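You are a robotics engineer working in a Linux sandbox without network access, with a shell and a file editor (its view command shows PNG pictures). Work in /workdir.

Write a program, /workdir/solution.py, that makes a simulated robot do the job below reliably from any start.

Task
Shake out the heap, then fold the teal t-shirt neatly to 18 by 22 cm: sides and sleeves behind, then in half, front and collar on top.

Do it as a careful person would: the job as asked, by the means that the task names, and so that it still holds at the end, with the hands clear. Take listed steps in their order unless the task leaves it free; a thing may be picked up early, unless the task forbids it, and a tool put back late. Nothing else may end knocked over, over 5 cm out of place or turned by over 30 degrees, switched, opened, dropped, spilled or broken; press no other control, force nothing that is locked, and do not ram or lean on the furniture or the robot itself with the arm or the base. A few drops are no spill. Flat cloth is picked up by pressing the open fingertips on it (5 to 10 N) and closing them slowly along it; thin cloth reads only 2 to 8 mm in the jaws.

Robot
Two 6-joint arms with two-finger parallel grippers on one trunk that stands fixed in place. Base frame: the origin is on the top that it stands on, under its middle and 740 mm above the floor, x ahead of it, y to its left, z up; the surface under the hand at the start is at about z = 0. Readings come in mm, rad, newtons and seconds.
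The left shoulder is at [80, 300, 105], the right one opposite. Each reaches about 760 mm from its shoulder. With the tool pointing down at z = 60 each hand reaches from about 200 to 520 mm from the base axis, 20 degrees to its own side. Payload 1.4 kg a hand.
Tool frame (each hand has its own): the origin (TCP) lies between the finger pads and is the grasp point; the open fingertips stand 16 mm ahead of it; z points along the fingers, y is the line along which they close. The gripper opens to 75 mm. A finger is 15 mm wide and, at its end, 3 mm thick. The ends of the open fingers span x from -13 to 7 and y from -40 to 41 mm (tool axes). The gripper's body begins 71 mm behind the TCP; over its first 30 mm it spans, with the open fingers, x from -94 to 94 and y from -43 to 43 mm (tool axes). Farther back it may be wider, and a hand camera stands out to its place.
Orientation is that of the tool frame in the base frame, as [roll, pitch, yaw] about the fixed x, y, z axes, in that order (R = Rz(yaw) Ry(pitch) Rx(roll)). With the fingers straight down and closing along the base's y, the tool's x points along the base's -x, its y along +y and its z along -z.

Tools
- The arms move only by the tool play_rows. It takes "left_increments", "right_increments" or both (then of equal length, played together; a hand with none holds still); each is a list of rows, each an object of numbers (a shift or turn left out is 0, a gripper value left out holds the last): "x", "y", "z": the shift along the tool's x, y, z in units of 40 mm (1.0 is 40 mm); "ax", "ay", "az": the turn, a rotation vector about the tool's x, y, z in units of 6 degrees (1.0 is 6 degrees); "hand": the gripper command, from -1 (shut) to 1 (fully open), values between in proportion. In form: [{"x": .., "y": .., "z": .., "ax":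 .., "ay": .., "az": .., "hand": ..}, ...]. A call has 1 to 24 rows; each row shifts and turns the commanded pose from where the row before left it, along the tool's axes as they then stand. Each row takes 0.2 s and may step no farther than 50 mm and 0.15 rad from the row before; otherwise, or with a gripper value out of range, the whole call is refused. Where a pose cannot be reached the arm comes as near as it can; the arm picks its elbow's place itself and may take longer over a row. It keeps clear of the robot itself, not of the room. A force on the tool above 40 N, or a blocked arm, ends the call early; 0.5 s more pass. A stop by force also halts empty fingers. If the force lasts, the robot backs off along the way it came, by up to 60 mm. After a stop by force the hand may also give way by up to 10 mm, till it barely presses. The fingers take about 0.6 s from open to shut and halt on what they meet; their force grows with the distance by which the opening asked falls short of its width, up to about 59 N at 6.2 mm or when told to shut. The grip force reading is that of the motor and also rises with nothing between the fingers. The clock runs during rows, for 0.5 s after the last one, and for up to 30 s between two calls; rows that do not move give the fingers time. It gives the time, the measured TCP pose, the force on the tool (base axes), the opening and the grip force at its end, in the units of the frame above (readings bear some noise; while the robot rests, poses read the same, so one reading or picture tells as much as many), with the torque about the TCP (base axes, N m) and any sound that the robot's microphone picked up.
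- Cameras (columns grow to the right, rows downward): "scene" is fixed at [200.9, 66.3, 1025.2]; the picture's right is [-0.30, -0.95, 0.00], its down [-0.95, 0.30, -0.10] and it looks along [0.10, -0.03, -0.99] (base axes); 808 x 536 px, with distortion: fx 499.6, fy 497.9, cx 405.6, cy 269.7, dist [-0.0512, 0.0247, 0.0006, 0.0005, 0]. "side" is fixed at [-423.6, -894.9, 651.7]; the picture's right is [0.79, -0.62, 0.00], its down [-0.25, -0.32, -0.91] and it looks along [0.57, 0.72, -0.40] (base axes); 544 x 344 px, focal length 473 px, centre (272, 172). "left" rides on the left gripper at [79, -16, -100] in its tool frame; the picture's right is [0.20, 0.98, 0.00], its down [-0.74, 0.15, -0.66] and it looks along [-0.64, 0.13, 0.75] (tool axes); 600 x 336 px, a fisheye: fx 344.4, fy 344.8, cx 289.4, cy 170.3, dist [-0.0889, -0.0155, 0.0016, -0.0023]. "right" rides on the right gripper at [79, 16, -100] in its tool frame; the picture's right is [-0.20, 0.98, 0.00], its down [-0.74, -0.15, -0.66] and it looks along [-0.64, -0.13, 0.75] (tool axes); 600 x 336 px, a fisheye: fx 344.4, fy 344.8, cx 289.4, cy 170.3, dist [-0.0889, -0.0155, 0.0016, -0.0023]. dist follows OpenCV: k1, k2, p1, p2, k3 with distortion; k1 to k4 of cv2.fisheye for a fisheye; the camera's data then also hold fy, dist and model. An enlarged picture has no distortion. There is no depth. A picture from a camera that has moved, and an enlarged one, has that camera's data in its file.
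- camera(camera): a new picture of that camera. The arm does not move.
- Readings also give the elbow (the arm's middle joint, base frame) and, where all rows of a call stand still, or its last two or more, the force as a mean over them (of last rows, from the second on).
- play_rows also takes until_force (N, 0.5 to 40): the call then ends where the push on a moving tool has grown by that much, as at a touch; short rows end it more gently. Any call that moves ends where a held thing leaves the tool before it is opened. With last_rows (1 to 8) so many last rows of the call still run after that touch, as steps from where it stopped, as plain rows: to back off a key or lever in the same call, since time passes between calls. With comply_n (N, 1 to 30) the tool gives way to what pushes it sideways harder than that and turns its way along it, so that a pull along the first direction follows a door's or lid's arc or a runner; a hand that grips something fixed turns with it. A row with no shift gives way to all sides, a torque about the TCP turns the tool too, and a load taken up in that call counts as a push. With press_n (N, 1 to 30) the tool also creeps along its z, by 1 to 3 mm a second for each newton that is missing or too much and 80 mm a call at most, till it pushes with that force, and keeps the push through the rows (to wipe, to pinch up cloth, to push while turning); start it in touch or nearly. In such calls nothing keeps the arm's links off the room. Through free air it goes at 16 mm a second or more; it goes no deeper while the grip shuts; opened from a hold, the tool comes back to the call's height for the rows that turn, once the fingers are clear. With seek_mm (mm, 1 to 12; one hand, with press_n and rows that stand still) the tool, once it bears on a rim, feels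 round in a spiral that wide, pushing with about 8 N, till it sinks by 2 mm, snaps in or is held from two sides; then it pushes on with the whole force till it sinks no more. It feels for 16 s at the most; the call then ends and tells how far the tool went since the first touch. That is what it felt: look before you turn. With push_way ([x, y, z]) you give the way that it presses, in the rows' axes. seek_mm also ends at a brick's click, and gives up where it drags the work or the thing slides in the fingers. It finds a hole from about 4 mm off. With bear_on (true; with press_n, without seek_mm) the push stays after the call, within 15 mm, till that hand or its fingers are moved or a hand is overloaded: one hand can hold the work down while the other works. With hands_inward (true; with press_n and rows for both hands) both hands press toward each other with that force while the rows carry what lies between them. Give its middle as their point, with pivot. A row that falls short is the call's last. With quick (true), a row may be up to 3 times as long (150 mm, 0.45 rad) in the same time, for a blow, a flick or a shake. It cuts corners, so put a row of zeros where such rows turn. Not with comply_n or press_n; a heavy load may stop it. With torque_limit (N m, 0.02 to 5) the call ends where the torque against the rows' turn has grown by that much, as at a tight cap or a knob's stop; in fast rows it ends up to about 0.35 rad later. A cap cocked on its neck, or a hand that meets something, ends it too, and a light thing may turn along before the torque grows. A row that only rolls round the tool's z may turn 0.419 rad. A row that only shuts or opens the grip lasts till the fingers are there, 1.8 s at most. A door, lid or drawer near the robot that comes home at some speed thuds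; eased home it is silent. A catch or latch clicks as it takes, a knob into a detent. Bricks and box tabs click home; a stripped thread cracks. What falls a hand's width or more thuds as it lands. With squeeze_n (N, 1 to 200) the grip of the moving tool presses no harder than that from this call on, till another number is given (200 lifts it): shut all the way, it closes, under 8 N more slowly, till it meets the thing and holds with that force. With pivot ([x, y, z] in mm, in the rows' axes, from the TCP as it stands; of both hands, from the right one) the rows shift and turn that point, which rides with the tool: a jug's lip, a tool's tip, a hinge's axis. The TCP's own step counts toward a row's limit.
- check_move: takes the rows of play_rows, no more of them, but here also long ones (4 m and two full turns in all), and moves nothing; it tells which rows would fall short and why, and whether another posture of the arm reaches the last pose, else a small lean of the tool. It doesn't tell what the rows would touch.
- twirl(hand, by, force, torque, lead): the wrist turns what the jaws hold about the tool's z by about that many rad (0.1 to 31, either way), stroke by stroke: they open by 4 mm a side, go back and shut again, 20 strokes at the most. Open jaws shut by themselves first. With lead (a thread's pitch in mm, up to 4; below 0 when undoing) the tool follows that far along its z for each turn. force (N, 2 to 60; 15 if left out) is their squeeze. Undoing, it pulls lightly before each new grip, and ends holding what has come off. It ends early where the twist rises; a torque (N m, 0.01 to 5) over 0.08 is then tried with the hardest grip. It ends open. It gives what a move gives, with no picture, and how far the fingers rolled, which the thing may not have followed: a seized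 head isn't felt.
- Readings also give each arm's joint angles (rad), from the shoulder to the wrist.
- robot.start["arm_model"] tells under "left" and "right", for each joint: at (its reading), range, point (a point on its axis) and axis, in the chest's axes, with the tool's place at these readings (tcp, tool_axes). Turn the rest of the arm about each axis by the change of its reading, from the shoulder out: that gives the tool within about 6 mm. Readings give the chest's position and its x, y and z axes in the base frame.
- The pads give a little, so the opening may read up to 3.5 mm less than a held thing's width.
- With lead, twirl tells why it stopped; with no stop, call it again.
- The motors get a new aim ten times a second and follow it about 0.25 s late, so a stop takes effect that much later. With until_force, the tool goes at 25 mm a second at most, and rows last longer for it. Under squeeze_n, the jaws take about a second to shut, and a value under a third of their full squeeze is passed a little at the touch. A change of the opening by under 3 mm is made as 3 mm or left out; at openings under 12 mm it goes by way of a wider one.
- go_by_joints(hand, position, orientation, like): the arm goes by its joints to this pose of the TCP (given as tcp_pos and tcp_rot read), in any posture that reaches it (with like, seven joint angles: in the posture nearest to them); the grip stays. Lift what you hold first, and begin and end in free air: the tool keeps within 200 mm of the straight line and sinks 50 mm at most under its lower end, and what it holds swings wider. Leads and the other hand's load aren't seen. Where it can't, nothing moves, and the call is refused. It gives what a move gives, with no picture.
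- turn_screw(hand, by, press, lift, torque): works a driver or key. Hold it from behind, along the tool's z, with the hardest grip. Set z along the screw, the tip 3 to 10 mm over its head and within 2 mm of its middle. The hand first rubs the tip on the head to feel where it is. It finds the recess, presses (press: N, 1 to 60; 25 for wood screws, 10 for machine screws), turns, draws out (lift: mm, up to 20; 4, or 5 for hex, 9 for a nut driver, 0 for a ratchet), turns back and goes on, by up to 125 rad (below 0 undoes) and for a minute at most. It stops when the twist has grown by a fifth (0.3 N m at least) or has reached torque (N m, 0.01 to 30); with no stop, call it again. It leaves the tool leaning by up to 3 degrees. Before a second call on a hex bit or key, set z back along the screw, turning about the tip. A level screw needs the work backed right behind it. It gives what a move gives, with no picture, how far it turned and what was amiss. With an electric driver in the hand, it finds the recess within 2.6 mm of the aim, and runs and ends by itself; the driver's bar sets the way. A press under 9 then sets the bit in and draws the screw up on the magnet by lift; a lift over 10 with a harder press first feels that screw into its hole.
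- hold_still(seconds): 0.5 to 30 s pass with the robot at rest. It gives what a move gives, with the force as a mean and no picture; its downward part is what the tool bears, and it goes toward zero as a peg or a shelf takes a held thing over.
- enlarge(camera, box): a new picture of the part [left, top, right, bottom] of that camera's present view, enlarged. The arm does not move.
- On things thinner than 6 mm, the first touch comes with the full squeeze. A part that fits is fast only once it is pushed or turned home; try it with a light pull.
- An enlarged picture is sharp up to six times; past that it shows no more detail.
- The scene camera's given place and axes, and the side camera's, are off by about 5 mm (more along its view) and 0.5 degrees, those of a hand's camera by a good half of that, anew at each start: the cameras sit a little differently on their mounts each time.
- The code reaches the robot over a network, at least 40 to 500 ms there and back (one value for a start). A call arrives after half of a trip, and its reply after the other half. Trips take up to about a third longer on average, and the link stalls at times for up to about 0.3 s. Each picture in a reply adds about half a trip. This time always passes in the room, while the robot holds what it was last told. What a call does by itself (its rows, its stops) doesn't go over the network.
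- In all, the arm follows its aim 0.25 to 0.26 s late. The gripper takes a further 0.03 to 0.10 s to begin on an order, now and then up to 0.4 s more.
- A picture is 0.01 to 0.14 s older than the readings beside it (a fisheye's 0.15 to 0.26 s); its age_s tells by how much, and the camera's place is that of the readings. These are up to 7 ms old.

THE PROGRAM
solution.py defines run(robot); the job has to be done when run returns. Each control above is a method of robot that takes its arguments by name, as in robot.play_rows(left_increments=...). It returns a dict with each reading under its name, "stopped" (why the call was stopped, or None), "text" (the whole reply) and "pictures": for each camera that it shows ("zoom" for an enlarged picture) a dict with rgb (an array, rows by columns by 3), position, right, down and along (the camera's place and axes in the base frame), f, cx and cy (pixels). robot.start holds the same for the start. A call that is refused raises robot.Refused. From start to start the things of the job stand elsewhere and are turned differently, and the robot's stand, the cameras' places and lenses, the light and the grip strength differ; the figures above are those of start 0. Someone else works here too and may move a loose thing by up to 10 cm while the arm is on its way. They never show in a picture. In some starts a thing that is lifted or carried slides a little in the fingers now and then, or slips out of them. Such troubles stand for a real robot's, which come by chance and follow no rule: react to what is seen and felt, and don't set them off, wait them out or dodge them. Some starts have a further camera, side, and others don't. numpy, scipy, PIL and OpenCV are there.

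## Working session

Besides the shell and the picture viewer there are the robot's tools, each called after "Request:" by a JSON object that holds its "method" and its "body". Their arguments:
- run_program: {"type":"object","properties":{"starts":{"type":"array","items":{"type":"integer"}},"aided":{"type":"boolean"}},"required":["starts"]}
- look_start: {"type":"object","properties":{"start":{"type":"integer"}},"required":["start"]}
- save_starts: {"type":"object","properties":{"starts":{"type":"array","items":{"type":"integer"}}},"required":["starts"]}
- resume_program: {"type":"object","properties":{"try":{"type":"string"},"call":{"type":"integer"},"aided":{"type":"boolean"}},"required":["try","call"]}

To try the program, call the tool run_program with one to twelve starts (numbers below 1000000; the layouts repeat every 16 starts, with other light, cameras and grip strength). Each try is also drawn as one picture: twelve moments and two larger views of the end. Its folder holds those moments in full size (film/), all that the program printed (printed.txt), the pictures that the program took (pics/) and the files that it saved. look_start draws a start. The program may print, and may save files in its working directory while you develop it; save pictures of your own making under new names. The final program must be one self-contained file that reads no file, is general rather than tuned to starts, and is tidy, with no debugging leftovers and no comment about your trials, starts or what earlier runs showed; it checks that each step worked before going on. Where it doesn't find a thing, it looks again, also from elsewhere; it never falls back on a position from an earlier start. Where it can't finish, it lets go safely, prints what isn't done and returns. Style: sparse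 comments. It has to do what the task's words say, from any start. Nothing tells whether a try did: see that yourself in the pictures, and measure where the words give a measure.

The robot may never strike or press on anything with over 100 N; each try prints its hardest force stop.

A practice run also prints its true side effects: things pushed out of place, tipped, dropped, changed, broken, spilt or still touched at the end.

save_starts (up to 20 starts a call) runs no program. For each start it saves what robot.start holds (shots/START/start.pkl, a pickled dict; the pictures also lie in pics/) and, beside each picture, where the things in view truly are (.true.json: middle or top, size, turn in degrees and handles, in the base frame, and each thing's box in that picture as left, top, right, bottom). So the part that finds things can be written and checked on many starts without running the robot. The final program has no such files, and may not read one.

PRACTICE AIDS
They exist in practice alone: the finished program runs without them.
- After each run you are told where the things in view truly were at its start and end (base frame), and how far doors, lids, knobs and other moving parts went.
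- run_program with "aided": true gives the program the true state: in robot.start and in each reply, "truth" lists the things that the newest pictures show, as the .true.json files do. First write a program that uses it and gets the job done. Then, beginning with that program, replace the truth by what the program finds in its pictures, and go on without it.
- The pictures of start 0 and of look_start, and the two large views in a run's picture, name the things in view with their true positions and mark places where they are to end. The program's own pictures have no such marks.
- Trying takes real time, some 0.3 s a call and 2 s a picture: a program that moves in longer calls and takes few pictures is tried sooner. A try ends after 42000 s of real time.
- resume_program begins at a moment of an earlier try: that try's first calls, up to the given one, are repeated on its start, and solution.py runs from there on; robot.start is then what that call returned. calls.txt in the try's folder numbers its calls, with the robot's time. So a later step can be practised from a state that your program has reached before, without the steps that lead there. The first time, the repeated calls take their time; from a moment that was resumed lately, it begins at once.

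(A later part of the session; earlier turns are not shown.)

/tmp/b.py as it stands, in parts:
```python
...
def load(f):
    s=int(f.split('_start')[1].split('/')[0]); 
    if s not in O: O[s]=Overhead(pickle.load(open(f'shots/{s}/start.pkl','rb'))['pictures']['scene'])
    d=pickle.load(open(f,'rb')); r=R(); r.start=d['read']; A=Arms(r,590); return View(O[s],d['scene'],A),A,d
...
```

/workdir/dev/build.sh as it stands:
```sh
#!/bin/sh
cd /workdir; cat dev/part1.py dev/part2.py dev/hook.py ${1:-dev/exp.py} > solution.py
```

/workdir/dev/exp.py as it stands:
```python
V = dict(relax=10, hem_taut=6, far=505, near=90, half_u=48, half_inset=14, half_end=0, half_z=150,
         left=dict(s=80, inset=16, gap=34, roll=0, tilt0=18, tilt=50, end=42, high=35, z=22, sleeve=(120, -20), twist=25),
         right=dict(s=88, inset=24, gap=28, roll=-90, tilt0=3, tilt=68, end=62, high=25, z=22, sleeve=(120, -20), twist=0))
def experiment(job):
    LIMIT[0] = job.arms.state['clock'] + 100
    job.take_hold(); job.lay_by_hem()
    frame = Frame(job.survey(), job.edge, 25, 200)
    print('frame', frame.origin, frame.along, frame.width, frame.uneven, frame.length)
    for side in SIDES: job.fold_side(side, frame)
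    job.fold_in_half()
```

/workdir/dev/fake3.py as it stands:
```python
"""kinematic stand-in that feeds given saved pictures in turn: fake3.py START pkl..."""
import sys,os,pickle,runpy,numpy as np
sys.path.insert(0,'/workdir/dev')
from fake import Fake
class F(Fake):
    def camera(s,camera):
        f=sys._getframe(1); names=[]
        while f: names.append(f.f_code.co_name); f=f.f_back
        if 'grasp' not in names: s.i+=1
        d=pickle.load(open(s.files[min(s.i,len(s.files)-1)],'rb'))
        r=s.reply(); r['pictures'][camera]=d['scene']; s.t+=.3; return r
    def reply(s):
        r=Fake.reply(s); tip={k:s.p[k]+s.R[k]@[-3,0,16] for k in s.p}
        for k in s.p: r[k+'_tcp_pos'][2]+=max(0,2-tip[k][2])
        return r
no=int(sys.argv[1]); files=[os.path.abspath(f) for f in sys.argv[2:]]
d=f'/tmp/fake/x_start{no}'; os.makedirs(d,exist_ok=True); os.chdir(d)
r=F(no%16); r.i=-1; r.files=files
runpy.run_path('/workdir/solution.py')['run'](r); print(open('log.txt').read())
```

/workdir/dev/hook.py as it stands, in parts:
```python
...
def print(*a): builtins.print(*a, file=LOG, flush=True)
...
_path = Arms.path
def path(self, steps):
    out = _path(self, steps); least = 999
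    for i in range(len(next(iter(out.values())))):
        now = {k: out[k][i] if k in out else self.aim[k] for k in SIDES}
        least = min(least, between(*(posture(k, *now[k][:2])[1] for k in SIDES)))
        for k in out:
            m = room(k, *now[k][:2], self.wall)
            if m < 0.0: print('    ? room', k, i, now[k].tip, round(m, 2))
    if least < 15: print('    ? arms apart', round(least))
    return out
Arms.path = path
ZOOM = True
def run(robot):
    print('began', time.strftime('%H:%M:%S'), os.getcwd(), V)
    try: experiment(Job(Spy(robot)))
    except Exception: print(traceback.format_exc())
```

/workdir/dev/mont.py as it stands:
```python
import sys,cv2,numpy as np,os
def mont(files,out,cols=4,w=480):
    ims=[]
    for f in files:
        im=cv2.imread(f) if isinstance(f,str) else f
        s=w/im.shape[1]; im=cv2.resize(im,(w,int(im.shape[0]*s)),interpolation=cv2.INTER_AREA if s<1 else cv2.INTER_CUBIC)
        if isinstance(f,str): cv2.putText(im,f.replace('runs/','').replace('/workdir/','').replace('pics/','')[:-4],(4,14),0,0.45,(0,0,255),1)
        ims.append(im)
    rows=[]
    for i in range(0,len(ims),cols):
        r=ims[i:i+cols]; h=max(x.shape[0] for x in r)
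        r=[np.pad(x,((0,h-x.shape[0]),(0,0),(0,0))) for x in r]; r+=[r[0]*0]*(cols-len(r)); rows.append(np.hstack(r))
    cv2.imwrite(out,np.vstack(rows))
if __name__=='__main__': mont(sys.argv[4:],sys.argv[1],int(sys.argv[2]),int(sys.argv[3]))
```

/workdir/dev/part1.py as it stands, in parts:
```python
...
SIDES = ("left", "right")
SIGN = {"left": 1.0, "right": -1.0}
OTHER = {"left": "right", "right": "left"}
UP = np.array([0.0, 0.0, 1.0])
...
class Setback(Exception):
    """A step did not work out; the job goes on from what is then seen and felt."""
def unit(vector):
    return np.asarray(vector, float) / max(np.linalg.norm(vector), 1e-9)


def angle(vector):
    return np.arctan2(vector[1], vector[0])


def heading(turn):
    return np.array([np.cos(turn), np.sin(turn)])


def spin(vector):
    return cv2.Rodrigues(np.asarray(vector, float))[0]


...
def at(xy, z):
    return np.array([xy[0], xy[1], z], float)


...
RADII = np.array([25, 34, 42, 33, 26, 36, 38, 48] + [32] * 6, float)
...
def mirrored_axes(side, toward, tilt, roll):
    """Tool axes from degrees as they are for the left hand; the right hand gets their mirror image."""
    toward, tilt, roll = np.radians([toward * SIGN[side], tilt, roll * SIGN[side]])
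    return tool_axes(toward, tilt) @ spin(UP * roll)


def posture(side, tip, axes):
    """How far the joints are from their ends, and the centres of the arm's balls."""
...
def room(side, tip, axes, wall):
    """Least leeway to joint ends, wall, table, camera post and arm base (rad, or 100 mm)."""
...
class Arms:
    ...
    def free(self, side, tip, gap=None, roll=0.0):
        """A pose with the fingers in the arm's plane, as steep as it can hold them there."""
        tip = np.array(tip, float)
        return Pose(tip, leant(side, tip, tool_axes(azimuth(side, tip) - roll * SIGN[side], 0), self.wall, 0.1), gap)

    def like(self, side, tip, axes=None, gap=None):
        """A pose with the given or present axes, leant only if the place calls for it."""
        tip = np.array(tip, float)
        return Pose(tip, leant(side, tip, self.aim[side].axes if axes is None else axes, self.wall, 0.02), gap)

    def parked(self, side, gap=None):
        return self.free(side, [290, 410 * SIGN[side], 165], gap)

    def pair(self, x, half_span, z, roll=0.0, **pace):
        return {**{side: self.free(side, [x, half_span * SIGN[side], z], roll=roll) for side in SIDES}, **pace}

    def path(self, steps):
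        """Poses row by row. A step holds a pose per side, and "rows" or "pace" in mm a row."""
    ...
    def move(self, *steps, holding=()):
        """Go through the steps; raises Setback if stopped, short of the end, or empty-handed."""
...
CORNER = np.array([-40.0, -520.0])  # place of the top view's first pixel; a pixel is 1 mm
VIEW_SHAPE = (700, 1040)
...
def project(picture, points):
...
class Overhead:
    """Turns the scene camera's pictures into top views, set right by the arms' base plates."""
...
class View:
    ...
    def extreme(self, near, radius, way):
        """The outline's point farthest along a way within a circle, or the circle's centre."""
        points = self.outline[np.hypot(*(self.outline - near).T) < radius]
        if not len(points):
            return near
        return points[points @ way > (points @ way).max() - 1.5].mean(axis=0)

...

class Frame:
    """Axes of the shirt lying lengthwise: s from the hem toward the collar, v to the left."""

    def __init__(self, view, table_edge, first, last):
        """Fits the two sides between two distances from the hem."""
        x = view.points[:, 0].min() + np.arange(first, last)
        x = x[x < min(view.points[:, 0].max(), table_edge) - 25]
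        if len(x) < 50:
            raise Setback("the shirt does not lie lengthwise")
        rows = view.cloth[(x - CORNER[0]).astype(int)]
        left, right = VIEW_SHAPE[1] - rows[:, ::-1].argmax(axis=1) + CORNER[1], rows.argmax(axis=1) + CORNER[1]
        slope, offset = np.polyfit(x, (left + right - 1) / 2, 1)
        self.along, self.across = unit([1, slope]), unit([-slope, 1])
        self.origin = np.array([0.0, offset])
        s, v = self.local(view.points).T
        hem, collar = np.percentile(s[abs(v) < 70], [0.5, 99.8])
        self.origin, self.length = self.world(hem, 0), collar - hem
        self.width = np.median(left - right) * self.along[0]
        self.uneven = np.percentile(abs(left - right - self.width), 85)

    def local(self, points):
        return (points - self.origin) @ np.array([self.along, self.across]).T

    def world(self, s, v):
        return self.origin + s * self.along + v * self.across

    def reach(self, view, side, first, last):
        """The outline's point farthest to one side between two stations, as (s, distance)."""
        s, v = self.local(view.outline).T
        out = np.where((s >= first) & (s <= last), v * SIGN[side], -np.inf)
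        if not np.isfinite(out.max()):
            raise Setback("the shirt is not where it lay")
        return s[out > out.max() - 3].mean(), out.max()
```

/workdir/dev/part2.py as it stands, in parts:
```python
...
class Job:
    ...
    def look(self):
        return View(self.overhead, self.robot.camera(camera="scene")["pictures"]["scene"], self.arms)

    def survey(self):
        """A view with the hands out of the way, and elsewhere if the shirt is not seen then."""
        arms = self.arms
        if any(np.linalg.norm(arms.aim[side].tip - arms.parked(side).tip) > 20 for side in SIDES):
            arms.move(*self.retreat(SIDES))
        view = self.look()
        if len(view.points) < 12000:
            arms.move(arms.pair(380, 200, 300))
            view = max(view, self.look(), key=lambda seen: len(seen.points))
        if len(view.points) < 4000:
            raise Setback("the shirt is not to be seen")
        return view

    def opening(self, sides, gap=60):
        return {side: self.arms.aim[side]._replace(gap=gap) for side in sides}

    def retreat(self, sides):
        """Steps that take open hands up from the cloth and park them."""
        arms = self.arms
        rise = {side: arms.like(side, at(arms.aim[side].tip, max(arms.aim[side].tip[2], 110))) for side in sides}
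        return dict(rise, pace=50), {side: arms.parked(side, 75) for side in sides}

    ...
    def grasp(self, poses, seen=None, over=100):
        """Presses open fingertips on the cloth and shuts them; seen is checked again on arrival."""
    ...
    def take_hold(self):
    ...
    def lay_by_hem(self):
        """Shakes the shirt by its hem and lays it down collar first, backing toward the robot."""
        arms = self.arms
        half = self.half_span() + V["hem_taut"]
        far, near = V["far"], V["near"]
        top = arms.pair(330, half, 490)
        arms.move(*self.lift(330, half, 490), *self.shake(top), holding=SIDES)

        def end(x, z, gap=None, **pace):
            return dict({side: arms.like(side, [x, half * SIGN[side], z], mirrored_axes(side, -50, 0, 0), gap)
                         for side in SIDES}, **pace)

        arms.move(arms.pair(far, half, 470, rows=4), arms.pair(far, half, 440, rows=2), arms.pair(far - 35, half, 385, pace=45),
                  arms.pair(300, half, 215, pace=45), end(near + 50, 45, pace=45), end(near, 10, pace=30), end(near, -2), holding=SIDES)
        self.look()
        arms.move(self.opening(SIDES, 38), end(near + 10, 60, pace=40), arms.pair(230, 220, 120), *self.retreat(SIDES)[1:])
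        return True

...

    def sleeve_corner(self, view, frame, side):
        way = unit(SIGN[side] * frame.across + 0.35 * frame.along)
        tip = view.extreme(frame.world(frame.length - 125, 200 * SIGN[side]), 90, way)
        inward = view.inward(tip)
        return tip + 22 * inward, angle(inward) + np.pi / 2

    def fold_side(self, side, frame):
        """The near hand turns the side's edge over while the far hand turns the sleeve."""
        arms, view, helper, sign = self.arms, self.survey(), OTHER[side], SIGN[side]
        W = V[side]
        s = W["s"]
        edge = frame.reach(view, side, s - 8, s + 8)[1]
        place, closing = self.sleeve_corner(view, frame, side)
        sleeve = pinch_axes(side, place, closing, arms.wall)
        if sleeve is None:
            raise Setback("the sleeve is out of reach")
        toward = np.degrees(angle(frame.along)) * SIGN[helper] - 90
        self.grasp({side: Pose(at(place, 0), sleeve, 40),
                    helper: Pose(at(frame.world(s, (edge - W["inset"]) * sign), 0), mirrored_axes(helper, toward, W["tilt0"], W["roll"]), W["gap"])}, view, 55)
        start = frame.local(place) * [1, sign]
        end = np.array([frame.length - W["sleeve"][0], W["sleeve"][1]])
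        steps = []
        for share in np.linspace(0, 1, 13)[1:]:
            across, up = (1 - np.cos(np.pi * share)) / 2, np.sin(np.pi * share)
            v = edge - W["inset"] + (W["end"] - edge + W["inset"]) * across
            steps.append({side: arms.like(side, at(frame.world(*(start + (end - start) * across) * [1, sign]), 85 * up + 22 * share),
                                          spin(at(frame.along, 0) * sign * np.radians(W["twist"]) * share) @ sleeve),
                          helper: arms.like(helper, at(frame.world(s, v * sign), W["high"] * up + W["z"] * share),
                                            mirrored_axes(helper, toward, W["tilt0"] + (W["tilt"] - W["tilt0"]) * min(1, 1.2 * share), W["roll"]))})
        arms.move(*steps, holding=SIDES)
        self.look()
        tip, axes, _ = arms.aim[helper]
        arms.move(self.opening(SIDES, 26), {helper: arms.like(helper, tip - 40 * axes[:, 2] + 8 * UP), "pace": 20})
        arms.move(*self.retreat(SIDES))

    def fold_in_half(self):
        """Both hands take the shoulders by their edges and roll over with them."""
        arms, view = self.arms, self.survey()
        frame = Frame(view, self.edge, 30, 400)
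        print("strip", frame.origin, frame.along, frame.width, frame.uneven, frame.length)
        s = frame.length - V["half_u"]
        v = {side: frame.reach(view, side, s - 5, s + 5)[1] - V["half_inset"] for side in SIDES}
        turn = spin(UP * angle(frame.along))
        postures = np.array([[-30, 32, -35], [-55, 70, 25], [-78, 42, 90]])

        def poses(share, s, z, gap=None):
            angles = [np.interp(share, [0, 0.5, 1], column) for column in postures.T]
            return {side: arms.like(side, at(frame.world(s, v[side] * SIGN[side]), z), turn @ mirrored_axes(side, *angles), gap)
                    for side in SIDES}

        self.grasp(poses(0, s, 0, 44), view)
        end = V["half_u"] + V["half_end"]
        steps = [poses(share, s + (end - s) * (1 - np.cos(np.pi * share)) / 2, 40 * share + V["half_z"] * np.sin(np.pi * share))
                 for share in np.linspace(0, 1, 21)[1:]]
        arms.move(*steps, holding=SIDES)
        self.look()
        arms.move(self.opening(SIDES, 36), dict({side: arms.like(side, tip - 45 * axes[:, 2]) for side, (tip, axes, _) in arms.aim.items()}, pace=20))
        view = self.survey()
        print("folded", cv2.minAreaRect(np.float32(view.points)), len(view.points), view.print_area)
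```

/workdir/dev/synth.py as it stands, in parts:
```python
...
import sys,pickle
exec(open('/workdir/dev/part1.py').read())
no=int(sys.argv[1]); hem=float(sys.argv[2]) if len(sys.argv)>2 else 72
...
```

```bash
cd /workdir; cut -c1-200 runs/012_start4/log.txt; python3 dev/mont.py /tmp/m.png 3 560 runs/012_start4/z*.jpg
```

```text
began 20:30:05 /workdir/runs/012_start4 {'relax': 10, 'hem_taut': 6, 'far': 505, 'near': 90, 'half_u': 48, 'half_inset': 14, 'half_end': 0, 'half_z': 150, 'left': {'s': 80, 'inset': 16, 'gap': 34, 'ro
#1    v01_take_hold area 85236 print 0 open 0.59 top 43.0 [[277, 165, 5], [252, -149, 8], [504, -224, 7], [477, 161, 3], [412, -63, 7]]
    pinch left [293.54 142.55] closing 40 fingers [ 0. -0. -1.]
    pinch right [ 273.02 -134.03] closing 130 fingers [ 0.  0. -1.]
#2 [50.1|10] grasp l [290 145 103] e[-3  2  3] F[0 2 0] o39.8 f0 | r [ 264 -134  102] e[-9  0  2] F[-2 -3 -2] o40.0 f0
#4 [51.7|22] grasp l [295 139   2] e[ 1 -3  9] F[1 0 6] o39.8 f0 | r [ 269 -128    3] e[-4  6 10] F[0 1 7] o39.9 f0
#5 [57.4|119] grasp l [293 139   2] e[ 0 -4  9] F[ 0 -1  6] o3.0 f55 | r [ 269 -128    3] e[-4  6 10] F[1 1 6] o2.9 f10
#6 [61.2|175] lay_by_hem l [334 139 490] e[ 4 -1  0] F[ 0  1 -4] o3.0 f55 | r [ 327 -134  497] e[-3  6  7] F[ 0  2 -2] o2.7 f9
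    ? arms apart 7
#7 [66.7|249] lay_by_hem l [ 90 133   5] e[ 0 -7  7] F[1 0 8] o3.0 f55 | r [  86 -130    4] e[-4 10  6] F[2 1 5] o2.7 f10
#8    v02_lay_by_hem area 98252 print 8165 open 0.83 top 39.0 [[88, 163, 12], [68, -140, 14], [393, -129, 1], [344, 176, 1], [469, 11, 2]]
    ? arms apart 7
#10 [70.5|294] lay_by_hem l [287 409 163] e[-3 -1 -2] F[-2 -1 -2] o75.0 f0 | r [ 286 -407  166] e[-4  3  1] F[-2  1 -3] o74.8 f0
#11    v03_experiment area 124047 print 8186 open 0.85 top 39.0 [[75, 162, 6], [66, -139, 7], [393, -129, 1], [344, 176, 1], [469, 11, 2]]
frame [71.71 -3.27] [1.   0.07] 306.20791105 14.207911050000007 402.8365865319297
#12    v04_fold_side area 124047 print 8182 open 0.85 top 39.0 [[75, 162, 6], [66, -139, 7], [393, -129, 1], [344, 176, 1], [469, 11, 2]]
    pinch left [361.85 171.84] closing -11 fingers [-0. -0. -1.]
    pinch right [141.77 137.65] closing -176 fingers [-0.02  0.31 -0.95]
#14 [73.7|304] grasp l [358 176  56] e[-3  4  1] F[-4  3 -1] o40.0 f0 | r [136 137  60] e[-6 -1  5] F[ 0 -5 -1] o34.2 f0
#16 [75.1|318] grasp l [364 172   4] e[ 2  0 11] F[ 0 -1  9] o40.0 f0 | r [137 145  11] e[-5  7 18] F[1 1 5] o34.2 f0
#17 [77.1|354] grasp l [363 174   4] e[ 1  2 11] F[-1  0  5] o4.2 f55 | r [136 146  11] e[-5  9 18] F[1 1 5] o2.0 f54
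#18 [80.1|408] fold_side l [354   0  28] e[-1  3  6] F[-3  5  0] o4.2 f55 | r [143  50  29] e[-5  6  7] F[0 0 2] o2.0 f55
#19    v05_fold_side area 36733 print 165 open 0.58 top 44.0 [[120, 97, 11], [66, -139, 7], [393, -129, 1], [356, 7, 11], [468, 12, 2]]
#21 [82.9|467] fold_side l [353   1  28] e[-3  4  6] F[0 1 1] o26.3 f0 | r [145  19  56] e[-6  5  1] F[ 0  2 -2] o25.9 f0
#22 [85.9|484] fold_side l [287 412 164] e[-3  2 -1] F[-1 -2 -2] o75.0 f0 | r [ 286 -404  165] e[-4  6  0] F[-2  1 -3] o74.6 f0
#23    v06_fold_side area 84656 print 1572 open 0.58 top 47.0 [[114, 100, 11], [66, -139, 7], [393, -129, 1], [355, 7, 14], [468, 12, 2]]
    pinch right [ 403.95 -152.07] closing 26 fingers [ 0. -0. -1.]
    pinch left [ 168.67 -124.61] closing 94 fingers [ 0.   -0.05 -1.  ]
#25 [88.6|493] grasp l [ 170 -123   59] e[2 2 4] F[-2  6 -2] o28.3 f0 | r [ 395 -153   57] e[-9  0  2] F[-3 -1 -1] o39.6 f0
#27 [90.0|508] grasp l [ 172 -129   10] e[ 3 -4 17] F[ 2 -3  7] o28.3 f0 | r [ 402 -149    3] e[-2  3 10] F[1 0 6] o39.6 f0
#28 [95.7|632] grasp l [ 170 -129   10] e[ 2 -4 17] F[1 0 6] o2.2 f22 | r [ 400 -148    3] e[-4  4 10] F[ 0 -1  4] o4.5 f55
#29 [98.7|700] fold_side l [166 -62  27] e[ 2 -3  5] F[-1 -1  2] o2.2 f23 | r [348  41  33] e[-5  4 11] F[ 0 -1  1] o4.5 f55
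#30    v07_fold_side area 28262 print 25 open 0.35 top 53.0 [[105, 89, 11], [81, -119, 18], [338, 63, 25], [343, 24, 11], [464, 11, 13]]
#32 [100.7|753] fold_side l [164 -26  47] e[ 3 -4  2] F[ 0 -2 -1] o26.3 f0 | r [347  41  31] e[-5  4  9] F[ 0 -1  1] o25.6 f0
#33 [103.5|790] fold_side l [290 408 162] e[ 0 -2 -3] F[-2 -2 -2] o74.9 f0 | r [ 286 -406  165] e[-4  4  0] F[-1  1 -1] o75.0 f0
#34    v08_fold_in_half area 48337 print 77 open 0.35 top 64.0 [[101, 98, 8], [84, -120, 17], [338, 58, 24], [343, 22, 14], [464, 11, 13]]
strip [ 66.35 -35.85] [0.98 0.2 ] 104.88752640425831 73.51247359574167 405.9772957034355
    pinch left [412.17  60.16] closing 102 fingers [ 0.5  -0.17 -0.85]
    pinch right [421.06  16.08] closing 101 fingers [ 0.4   0.35 -0.85]
    ? arms apart 1
#36 [106.1|797] grasp l [411  64  99] e[-1  4 -1] F[-3  3 -2] o43.9 f0 | r [411  16 103] e[-10   0   3] F[-4 -4 -2] o43.9 f0
    ? arms apart 1
#38 [107.7|811] grasp l [415  63  15] e[ 3  3 22] F[-4  3 15] o43.8 f0 | r [415  17  11] e[-6  1 18] F[-2 -3 10] o43.9 f0
    ? arms apart 1
#39 [108.8|836] grasp l [422  61   9] e[10  0 16] F[0 1 4] o0.0 f40 | r [420  25  13] e[-1  8 20] F[-1 -1  4] o6.4 f55
Traceback (most recent call last):
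  File "solution.py", line 824, in run
    try: experiment(Job(Spy(robot)))
         ~~~~~~~~~~^^^^^^^^^^^^^^^^^
  File "solution.py", line 835, in experiment
    job.fold_in_half()
    ~~~~~~~~~~~~~~~~^^
  File "solution.py", line 740, in fold_in_half
    self.grasp(poses(0, s, 0, 44), view)
    ~~~~~~~~~~^^^^^^^^^^^^^^^^^^^^^^^^^^
  File "solution.py", line 807, in grasp
    return _grasp(self, poses, *a)
  File "solution.py", line 533, in grasp
    arms.move(self.opening(poses, 0), holding=poses)
    ~~~~~~~~~^^^^^^^^^^^^^^^^^^^^^^^^^^^^^^^^^^^^^^^
  File "solution.py", line 767, in move
    try: _move(self, *steps, **kw)
         ~~~~~^^^^^^^^^^^^^^^^^^^^
  File "solution.py", line 251, in move
    raise Setback(f"the {side} hand holds no cloth")
<run_path>.Setback: the left hand holds no cloth
```

View /tmp/m.png

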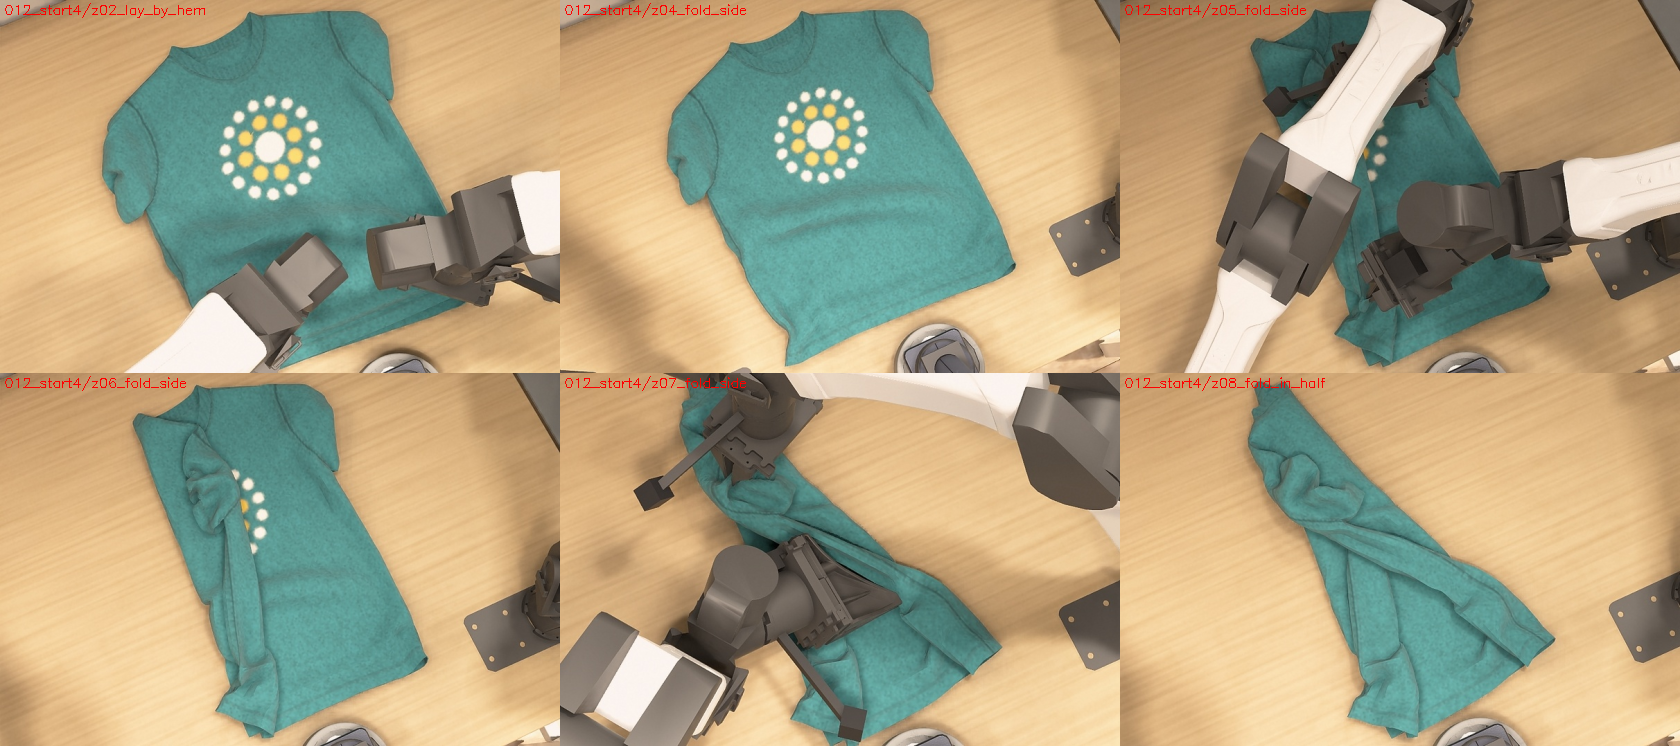

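```bash
cd /workdir; cat > dev/top.py <<'EOF'
"""metric top views with a grid from saved zooms: top.py out.png cols pkl..."""
import sys,pickle,os
exec(open('/workdir/dev/part1.py').read())
def top(f,k=1.15,x0=30,x1=570,y=240):
    d=pickle.load(open(f,'rb')); run=os.path.dirname(f); no=int(run.split('_start')[-1])
    pic=d.get('zoom',d['scene']); ov=Overhead(d['scene'])
    first=sorted(g for g in os.listdir(run) if g.endswith('.pkl'))[0]
    X,Y=np.meshgrid(np.arange(x1,x0,-1/k),np.arange(y,-y,-1/k),indexing='ij')
    got={}
    class O(Overhead):
        def set_up(s,p,shift,scale): got['c']=shift,scale; Overhead.set_up(s,p,shift,scale)
    O(pickle.load(open(os.path.join(run,first),'rb'))['scene']); shift,scale=got['c']
    z=(X+1j*Y)*scale+shift; P=np.dstack([z.real,z.imag,np.full(X.shape,8.)])
    im=cv2.remap(d['scene']['rgb'],project(d['scene'],P),None,cv2.INTER_CUBIC)
    if 'zoom' in d: cv2.remap(pic['rgb'],project(pic,P),None,cv2.INTER_CUBIC,dst=im,borderMode=cv2.BORDER_TRANSPARENT)
    im=np.ascontiguousarray(im[...,::-1])
    for x in range(50,x1,50):
        for yy in range(-200,201,50): cv2.drawMarker(im,(int((y-yy)*k),int((x1-x)*k)),(0,0,255) if yy==0 or x%100==0 and yy%100==0 else (0,0,0),cv2.MARKER_CROSS,5)
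        if x%100==0: cv2.putText(im,str(x),(2,int((x1-x)*k)+4),0,.4,(0,0,160))
    cv2.putText(im,os.path.basename(run)+'/'+os.path.basename(f)[:-4],(2,12),0,.45,(0,0,255)); return im
ims=[top(f) for f in sys.argv[3:]]; c=int(sys.argv[2]); ims+=[ims[0]*0]*(-len(ims)%c)
cv2.imwrite(sys.argv[1],np.vstack([np.hstack(ims[i:i+c]) for i in range(0,len(ims),c)]))
EOF
python3 dev/top.py /tmp/m.png 3 runs/012_start4/v0[468]*.pkl
```

```text
(no output)
```

View /tmp/m.png

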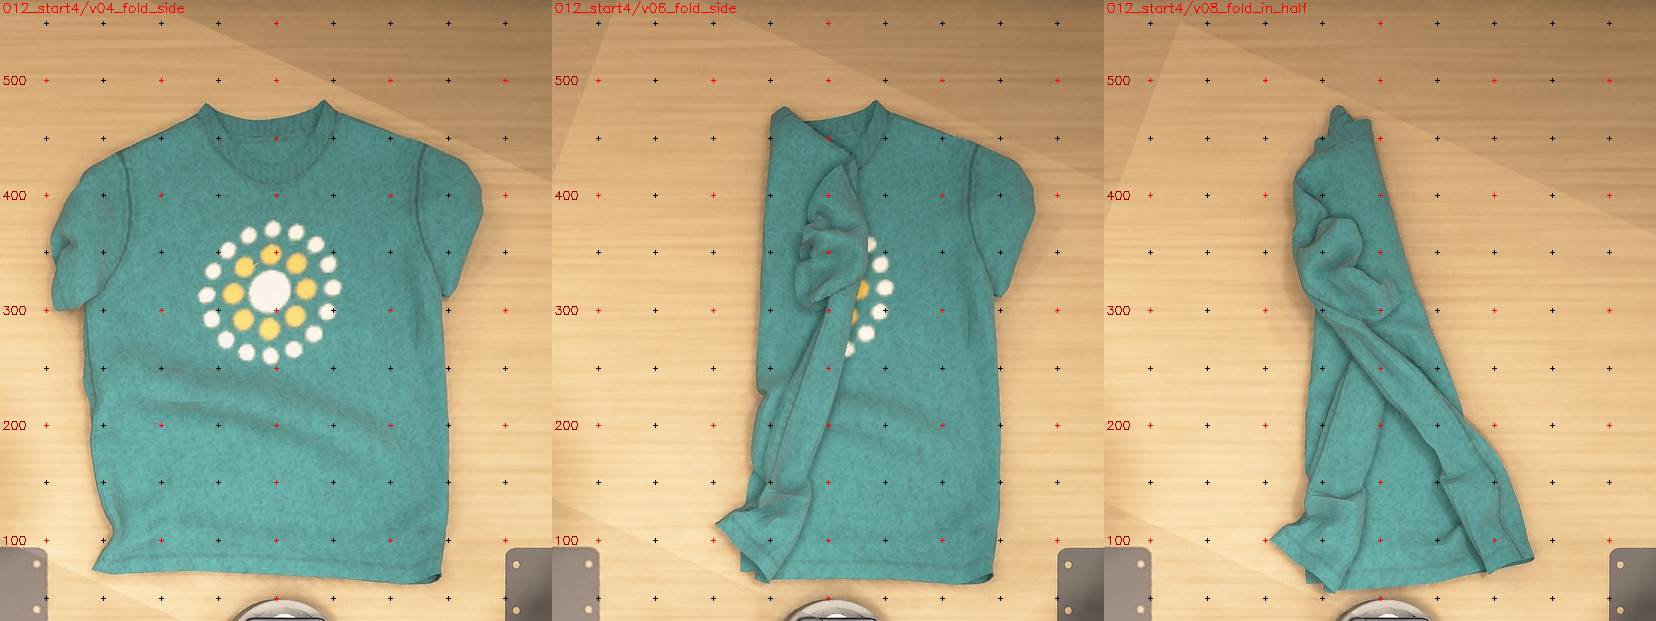

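```bash
cd /workdir; python3 - <<'EOF'
p=open('dev/part1.py').read()
old=p[p.index('class Frame:'):p.index('    def local(self, points):')]
new='''class Frame:
    """Axes of the shirt lying lengthwise: s from the hem toward the collar, v to the left."""

    def __init__(self, view):
        near, far = view.points[:, 0].min(), view.points[:, 0].max()
        if far - near < 300:
            raise Setback("the shirt does not lie lengthwise")
        x = near + np.arange(30, 200)
        rows = view.cloth[(x - CORNER[0]).astype(int)]
        left, right = VIEW_SHAPE[1] - rows[:, ::-1].argmax(axis=1) + CORNER[1], rows.argmax(axis=1) + CORNER[1]
        waist = np.array([x.mean(), np.median(left + right - 1) / 2])
        neck = np.mean([view.extreme(np.array([far, waist[1] + 70 * sign]), 60, unit([1, 0.2 * sign]))
                        for sign in SIGN.values()], axis=0)
        self.along = unit(neck - waist)
        self.across, self.origin = heading(angle(self.along) + np.pi / 2), waist
        s, v = self.local(view.points).T
        hem, collar = np.percentile(s[abs(v) < 70], [0.5, 99.9])
        self.origin, self.length = self.world(hem, 0), collar - hem
        self.width = np.median(left - right) * self.along[0]
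        self.uneven = np.percentile(abs(left - right - self.width), 85)

'''
p=p.replace(old,new)
open('dev/part1.py','w').write(p)

p=open('dev/part2.py').read()
old=p[p.index('        arms.move(arms.pair(far, half, 470, rows=4)'):p.index('        self.look()\n        arms.move(self.opening(SIDES, 38)')]
new='''        arms.move(arms.pair(far - 30, half, 470, rows=4), arms.pair(far, half, 450, rows=2), arms.pair(far, half, 410, rows=2),
                  arms.pair(far - 40, half, 370, pace=35), arms.pair(300, half, 200, pace=45), end(near + 55, 40, pace=45),
                  end(near, 10, pace=30), end(near, -2), holding=SIDES)
'''
p=p.replace(old,new)
p=p.replace('''mirrored_axes(side, -50, 0, 0), gap)''','''mirrored_axes(side, -50, 4, 0), gap)''')
old=p[p.index('    def sleeve_corner(self'):p.index('    def fold_in_half')]
new='''    def fold_side(self, side, frame):
        """The far hand turns the sleeve over while the other turns the side's edge near the hem."""
        arms, view, helper, sign = self.arms, self.survey(), OTHER[side], SIGN[side]
        W = V[side]
        s = {side: frame.length - W["u"], helper: W["s"]}
        v = {hand: frame.reach(view, side, s[hand] - 8, s[hand] + 8)[1] - W["inset"][hand == helper] for hand in SIDES}
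        turn = spin(UP * angle(frame.along))

        def pose(hand, v, z, share, gap=None):
            if hand == helper:
                axes = turn @ mirrored_axes(hand, -90, 3 + W["tilt"] * share, -90)
            else:
                axes = turn @ spin([sign * np.radians(W["twist"]) * share, 0, 0]) @ mirrored_axes(hand, -10, 0, 0)
            return arms.like(hand, at(frame.world(s[hand], v * sign), z), axes, gap)

        self.grasp({hand: pose(hand, v[hand], 0, 0, W["gap"][hand == helper]) for hand in SIDES}, view, 55)
        line = W["line"]

        def swung(hand, share):
            radius, turned = v[hand] - line, np.radians(W["until"][hand == helper]) * share
            return line + radius * np.cos(turned), W["high"] * radius * np.sin(turned)

        arms.move(*[{hand: pose(hand, *swung(hand, share), share) for hand in SIDES} for share in np.linspace(0, 1, 9)[1:]],
                  holding=SIDES)
        self.look()
        arms.move(self.opening(SIDES, 24),
                  dict({hand: pose(hand, *W["wipe"][hand == helper], 1) for hand in SIDES}, pace=15))
        arms.move(*self.retreat(SIDES))

'''
p=p.replace(old,new)
p=p.replace("frame = Frame(view, self.edge, 30, 400)","frame = Frame(view)")
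open('dev/part2.py','w').write(p)
open('dev/exp.py','w').write('''V = dict(relax=10, hem_taut=6, far=522, near=84, half_u=48, half_inset=14, half_end=0, half_z=150,
         left=dict(u=100, s=88, inset=(22, 22), gap=(34, 26), tilt=32, twist=25, line=93, high=0.92, until=(125, 135), wipe=((-15, 32), (12, 16))),
         right=dict(u=100, s=88, inset=(22, 22), gap=(34, 26), tilt=62, twist=25, line=93, high=0.92, until=(145, 135), wipe=((-25, 25), (25, 22))))
def experiment(job):
    LIMIT[0] = job.arms.state['clock'] + 100
    job.take_hold(); job.lay_by_hem()
    frame = Frame(job.survey())
    print('frame', frame.origin, frame.along, frame.width, frame.uneven, frame.length)
    for side in SIDES: job.fold_side(side, frame)
    job.fold_in_half()
''')
EOF
sh dev/build.sh; F=runs/012_start4/v04*.pkl; S=/tmp/synth_strip.pkl; python3 dev/fake3.py 4 runs/009_start4/v05*.pkl $F $F $F $F $F $F $S 2>&1 | cut -c1-150 | grep -v ' area ' | grep -E '\?|FAKE|Error|Trace|folded|fold_side|frame|pinch'
```

```text
    pinch left [293.54 142.55] closing 40 fingers [ 0. -0. -1.]
    pinch right [ 273.02 -134.03] closing 130 fingers [ 0.  0. -1.]
    ? arms apart 10
frame [74.08  4.09] [1.   0.01] 306.97259309217463 15.272593092174645 402.27036095418845
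    pinch left [374.13 172.11] closing 81 fingers [ 0. -0. -1.]
    pinch right [160.33 135.91] closing 91 fingers [-0.    0.05 -1.  ]
    ? arms apart 10
#20 [28.0|1] fold_side l [376  60  54] e[0 0 0] F[0 0 0] o4 f0 | r [161  72  24] e[0 0 0] F[0 0 0] o4 f0
    ? arms apart -4
#23 [30.5|1] fold_side l [377  -7  32] e[0 0 0] F[0 0 0] o24.0 f0 | r [162  17  16] e[0 0 0] F[0 0 0] o24.0 f0
    ? arms apart -19
#24 [33.0|1] fold_side l [290 410 165] e[0 0 0] F[0 0 0] o75.0 f0 | r [ 290 -410  165] e[0 0 0] F[0 0 0] o75.0 f0
    pinch left [ 163.83 -126.11] closing 91 fingers [ 0.   -0.05 -1.  ]
    pinch right [ 378.5 -155.1] closing 101 fingers [ 0.  0. -1.]
#31 [40.9|1] fold_side l [163 -61  25] e[0 0 0] F[0 0 0] o4 f0 | r [377 -27  37] e[0 0 0] F[0 0 0] o4 f0
    ? arms apart 13
#34 [43.4|1] fold_side l [162 -20  22] e[0 0 0] F[0 0 0] o24.0 f0 | r [376  33  25] e[0 0 0] F[0 0 0] o24.0 f0
    ? arms apart 1
#35 [45.9|1] fold_side l [290 410 165] e[0 0 0] F[0 0 0] o75.0 f0 | r [ 290 -410  165] e[0 0 0] F[0 0 0] o75.0 f0
    pinch left [461.  76.] closing 91 fingers [ 0.46 -0.26 -0.85]
    pinch right [461. -76.] closing 89 fingers [ 0.46  0.26 -0.85]
folded ((292.0000305175781, -7.62939453125e-06), (179.99996948242188, 439.99993896484375), 90.0) 78140 0
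```

```bash
cd /workdir; python3 - <<'EOF'
p=open('dev/hook.py').read()
old=p[p.index("    out = _path(self, steps)"):p.index("Arms.path = path")]
new='''    out = _path(self, steps); least = (999,)
    for i in range(len(next(iter(out.values())))):
        now = {k: out[k][i] if k in out else self.aim[k] for k in SIDES}
        a, b = (posture(k, *now[k][:2])[1] for k in SIDES)
        d = np.linalg.norm(a[:, None] - b, axis=2) - RADII[:, None] - RADII
        least = min(least, (round(d.min()), 'row', i, 'balls', *map(int, np.unravel_index(d.argmin(), d.shape))))
        for k in out:
            m = room(k, *now[k][:2], self.wall)
            if m < 0.0: print('    ? room', k, i, now[k].tip, round(m, 2))
    if least[0] < 15: print('    ? arms apart', least)
    return out
'''
open('dev/hook.py','w').write(p.replace(old,new))
p=open('dev/part2.py').read()
p=p.replace("@ mirrored_axes(hand, -10, 0, 0)","@ mirrored_axes(hand, -22, 0, 0)")
p=p.replace('''pace=15))
        arms.move(*self.retreat(SIDES))
''','''pace=15),
                  {side: arms.like(side, arms.aim[side].tip * [1, 0, 0] + [10, 20 * sign, 100]),
                   helper: arms.free(helper, [190, -110 * sign, 110])},
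                  {hand: arms.parked(hand, 75) for hand in SIDES})
''')
open('dev/part2.py','w').write(p)
p=open('dev/exp.py').read().replace("u=100, s=88","u=92, s=82")
open('dev/exp.py','w').write(p)
EOF
sh dev/build.sh; F=runs/012_start4/v04*.pkl; S=/tmp/synth_strip.pkl; python3 dev/fake3.py 4 runs/009_start4/v05*.pkl $F $F $F $F $F $F $S 2>&1 | cut -c1-150 | grep -v ' area ' | grep -E '\?|FAKE|Error|Trace|folded|fold_side|frame|pinch'
```

```text
    pinch left [293.54 142.55] closing 40 fingers [ 0. -0. -1.]
    pinch right [ 273.02 -134.03] closing 130 fingers [ 0.  0. -1.]
    ? arms apart (10, 'row', 23, 'balls', 5, 5)
frame [74.08  4.09] [1.   0.01] 306.97259309217463 15.272593092174645 402.27036095418845
    pinch left [382.2  167.11] closing 69 fingers [ 0. -0. -1.]
    pinch right [154.34 134.92] closing 91 fingers [-0.    0.05 -1.  ]
#20 [28.0|1] fold_side l [384  63  50] e[0 0 0] F[0 0 0] o4 f0 | r [155  72  24] e[0 0 0] F[0 0 0] o4 f0
    ? arms apart (7, 'row', 7, 'balls', 4, 2)
#23 [32.9|1] fold_side l [290 410 165] e[0 0 0] F[0 0 0] o75.0 f0 | r [ 290 -410  165] e[0 0 0] F[0 0 0] o75.0 f0
    pinch left [ 157.83 -126.11] closing 91 fingers [ 0.   -0.05 -1.  ]
    pinch right [ 386.51 -155.07] closing 113 fingers [ 0.  0. -1.]
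#30 [41.0|1] fold_side l [157 -61  25] e[0 0 0] F[0 0 0] o4 f0 | r [385 -27  37] e[0 0 0] F[0 0 0] o4 f0
#33 [46.1|1] fold_side l [290 410 165] e[0 0 0] F[0 0 0] o75.0 f0 | r [ 290 -410  165] e[0 0 0] F[0 0 0] o75.0 f0
    pinch left [461.  76.] closing 91 fingers [ 0.46 -0.26 -0.85]
    pinch right [461. -76.] closing 89 fingers [ 0.46  0.26 -0.85]
folded ((292.0000305175781, -7.62939453125e-06), (179.99996948242188, 439.99993896484375), 90.0) 78140 0
```

Request:
{"method": "resume_program", "body": {"try": "009_start4", "call": 27, "aided": true}}

```text
start 4: the program ran to its end; ended at 76 s after 17 calls; force stops 0; side effects: none; picture: runs/013_start4/film.png
truly, at the start (base frame, mm): teal t-shirt middle [280.0, -130.0, 32.0], its own corners (two of the hem, then the upper outer ends) [[256.0, -158.0, 2.0], [264.0, -99.0, 1.0], [247.0, -41.0, 1.0], [327.0, -174.0, 1.0]], the middle of its top edge [294.0, -106.0, 61.0], 19% lying open; black diamond middle [260.0, -567.0, 17.0], turned -106.0 degrees; beige diamond middle [185.0, -567.0, 8.0], turned -68.0 degrees; gold diamond middle [260.0, -652.0, 13.0], turned -64.0 degrees; beige diamond middle [110.0, -567.0, 8.0], turned -94.0 degrees; black diamond middle [185.0, -652.0, 17.0], turned -111.0 degrees
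truly, at the end (base frame, mm): teal t-shirt middle [285.0, -3.0, 5.0], its own corners (two of the hem, then the upper outer ends) [[72.0, 166.0, 9.0], [51.0, -140.0, 6.0], [393.0, -146.0, 1.0], [366.0, 154.0, 1.0]], the middle of its top edge [479.0, -16.0, 2.0], 90% lying open
```

```bash
cd /workdir; cut -c1-200 runs/013_start4/log.txt; python3 dev/top.py /tmp/m.png 3 runs/013_start4/v0[24]*.pkl
```

```text
began 21:31:53 /workdir/runs/013_start4 {'relax': 10, 'hem_taut': 6, 'far': 522, 'near': 84, 'half_u': 48, 'half_inset': 14, 'half_end': 0, 'half_z': 150, 'left': {'u': 92, 's': 82, 'inset': (22, 22),
#1    v01_take_hold area 85236 print 0 open 0.59 top 43.0 [[277, 165, 5], [252, -149, 8], [504, -224, 7], [477, 161, 3], [412, -63, 7]]
    pinch left [293.54 142.55] closing 40 fingers [ 0. -0. -1.]
    pinch right [ 273.02 -134.03] closing 130 fingers [ 0.  0. -1.]
#2 [50.3|7] grasp l [291 144 103] e[-3  2  3] F[-2  3 -2] o39.8 f0 | r [ 263 -133  102] e[-10   1   2] F[-1 -2 -1] o40.0 f0
#4 [51.9|17] grasp l [295 140   2] e[ 1 -3  9] F[2 0 6] o39.6 f0 | r [ 269 -128    3] e[-4  6 10] F[1 2 7] o39.9 f0
#5 [57.5|237] grasp l [293 139   2] e[-1 -3  9] F[0 0 5] o3.1 f55 | r [ 269 -128    3] e[-4  6 10] F[1 1 6] o2.9 f9
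#6 [61.4|383] lay_by_hem l [334 138 488] e[ 4 -2 -2] F[ 0  1 -4] o3.0 f55 | r [ 328 -135  496] e[-2  5  6] F[0 1 0] o2.7 f8
    ? arms apart (14, 'row', 23, 'balls', 5, 5)
#8 [67.9|487] lay_by_hem l [ 85 133   6] e[ 1 -7  8] F[ 1  0 10] o3.0 f55 | r [  81 -131    4] e[-3  9  6] F[1 1 4] o2.6 f9
#9    v02_lay_by_hem area 108965 print 8235 open 0.87 top 29.0 [[79, 158, 17], [58, -136, 16], [394, -146, 1], [366, 154, 1], [479, -16, 2]]
#11 [72.0|525] lay_by_hem l [286 408 161] e[-4 -2 -4] F[-3 -1 -2] o75.0 f0 | r [ 287 -407  166] e[-3  3  1] F[-1  2 -2] o74.6 f0
#12    v03_experiment area 132748 print 8258 open 0.9 top 29.0 [[72, 166, 9], [51, -140, 6], [393, -146, 1], [366, 154, 1], [479, -16, 2]]
frame [63.92  9.71] [ 1.   -0.07] 309.83802119612807 10.838021196128068 421.6710640168184
#13    v04_fold_side area 132759 print 8249 open 0.9 top 29.0 [[72, 166, 9], [51, -140, 6], [393, -146, 1], [366, 154, 1], [479, -16, 2]]
    pinch left [403.52 150.66] closing 64 fingers [ 0. -0. -1.]
    pinch right [154.39 136.52] closing 86 fingers [ 0.    0.05 -1.  ]
    ? arms apart (7, 'row', 8, 'balls', 11, 5)
   ! ['left hand out of reach, approached as far as the arm can: row 9 (row 9: the arm would meet the other arm; short by 11.0 mm and 0.017 rad)', 'right hand out of reach, approached as far as the ar
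#15 [75.0|535] grasp l [397 163  60] e[0 0 0] F[-3  1  0] o34.2 f0 | r [151 127  63] e[-3 -9  8] F[-1 -5 -2] o25.6 f0
   ! ['left hand out of reach, approached as far as the arm can: row 1 (row 1: the arm would meet the other arm; short by 16.0 mm and 0.017 rad)']
#17 [76.0|540] grasp l [404 153  43] e[0 0 0] F[0 0 1] o34.2 f0 | r [151 129  35] e[-3 -8 13] F[1 2 1] o25.6 f0
Traceback (most recent call last):
  File "solution.py", line 824, in run
    try: experiment(Job(Spy(robot)))
         ~~~~~~~~~~^^^^^^^^^^^^^^^^^
  File "solution.py", line 834, in experiment
    for side in SIDES: job.fold_side(side, frame)
                       ~~~~~~~~~~~~~^^^^^^^^^^^^^
  File "solution.py", line 707, in fold_side
    self.grasp({hand: pose(hand, v[hand], 0, 0, W["gap"][hand == helper]) for hand in SIDES}, view, 55)
    ~~~~~~~~~~^^^^^^^^^^^^^^^^^^^^^^^^^^^^^^^^^^^^^^^^^^^^^^^^^^^^^^^^^^^^^^^^^^^^^^^^^^^^^^^^^^^^^^^^^
  File "solution.py", line 805, in grasp
    return _grasp(self, poses, *a)
  File "solution.py", line 530, in grasp
    arms.move(*steps, down_to(22, pace=50), down_to(-7, rows=2))
    ~~~~~~~~~^^^^^^^^^^^^^^^^^^^^^^^^^^^^^^^^^^^^^^^^^^^^^^^^^^^
  File "solution.py", line 765, in move
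    try: _move(self, *steps, **kw)
         ~~~~~^^^^^^^^^^^^^^^^^^^^
  File "solution.py", line 248, in move
    raise Setback(f"a move ended early: {self.state['stopped'] or short[0]}")
<run_path>.Setback: a move ended early: left hand out of reach, approached as far as the arm can: row 1
```

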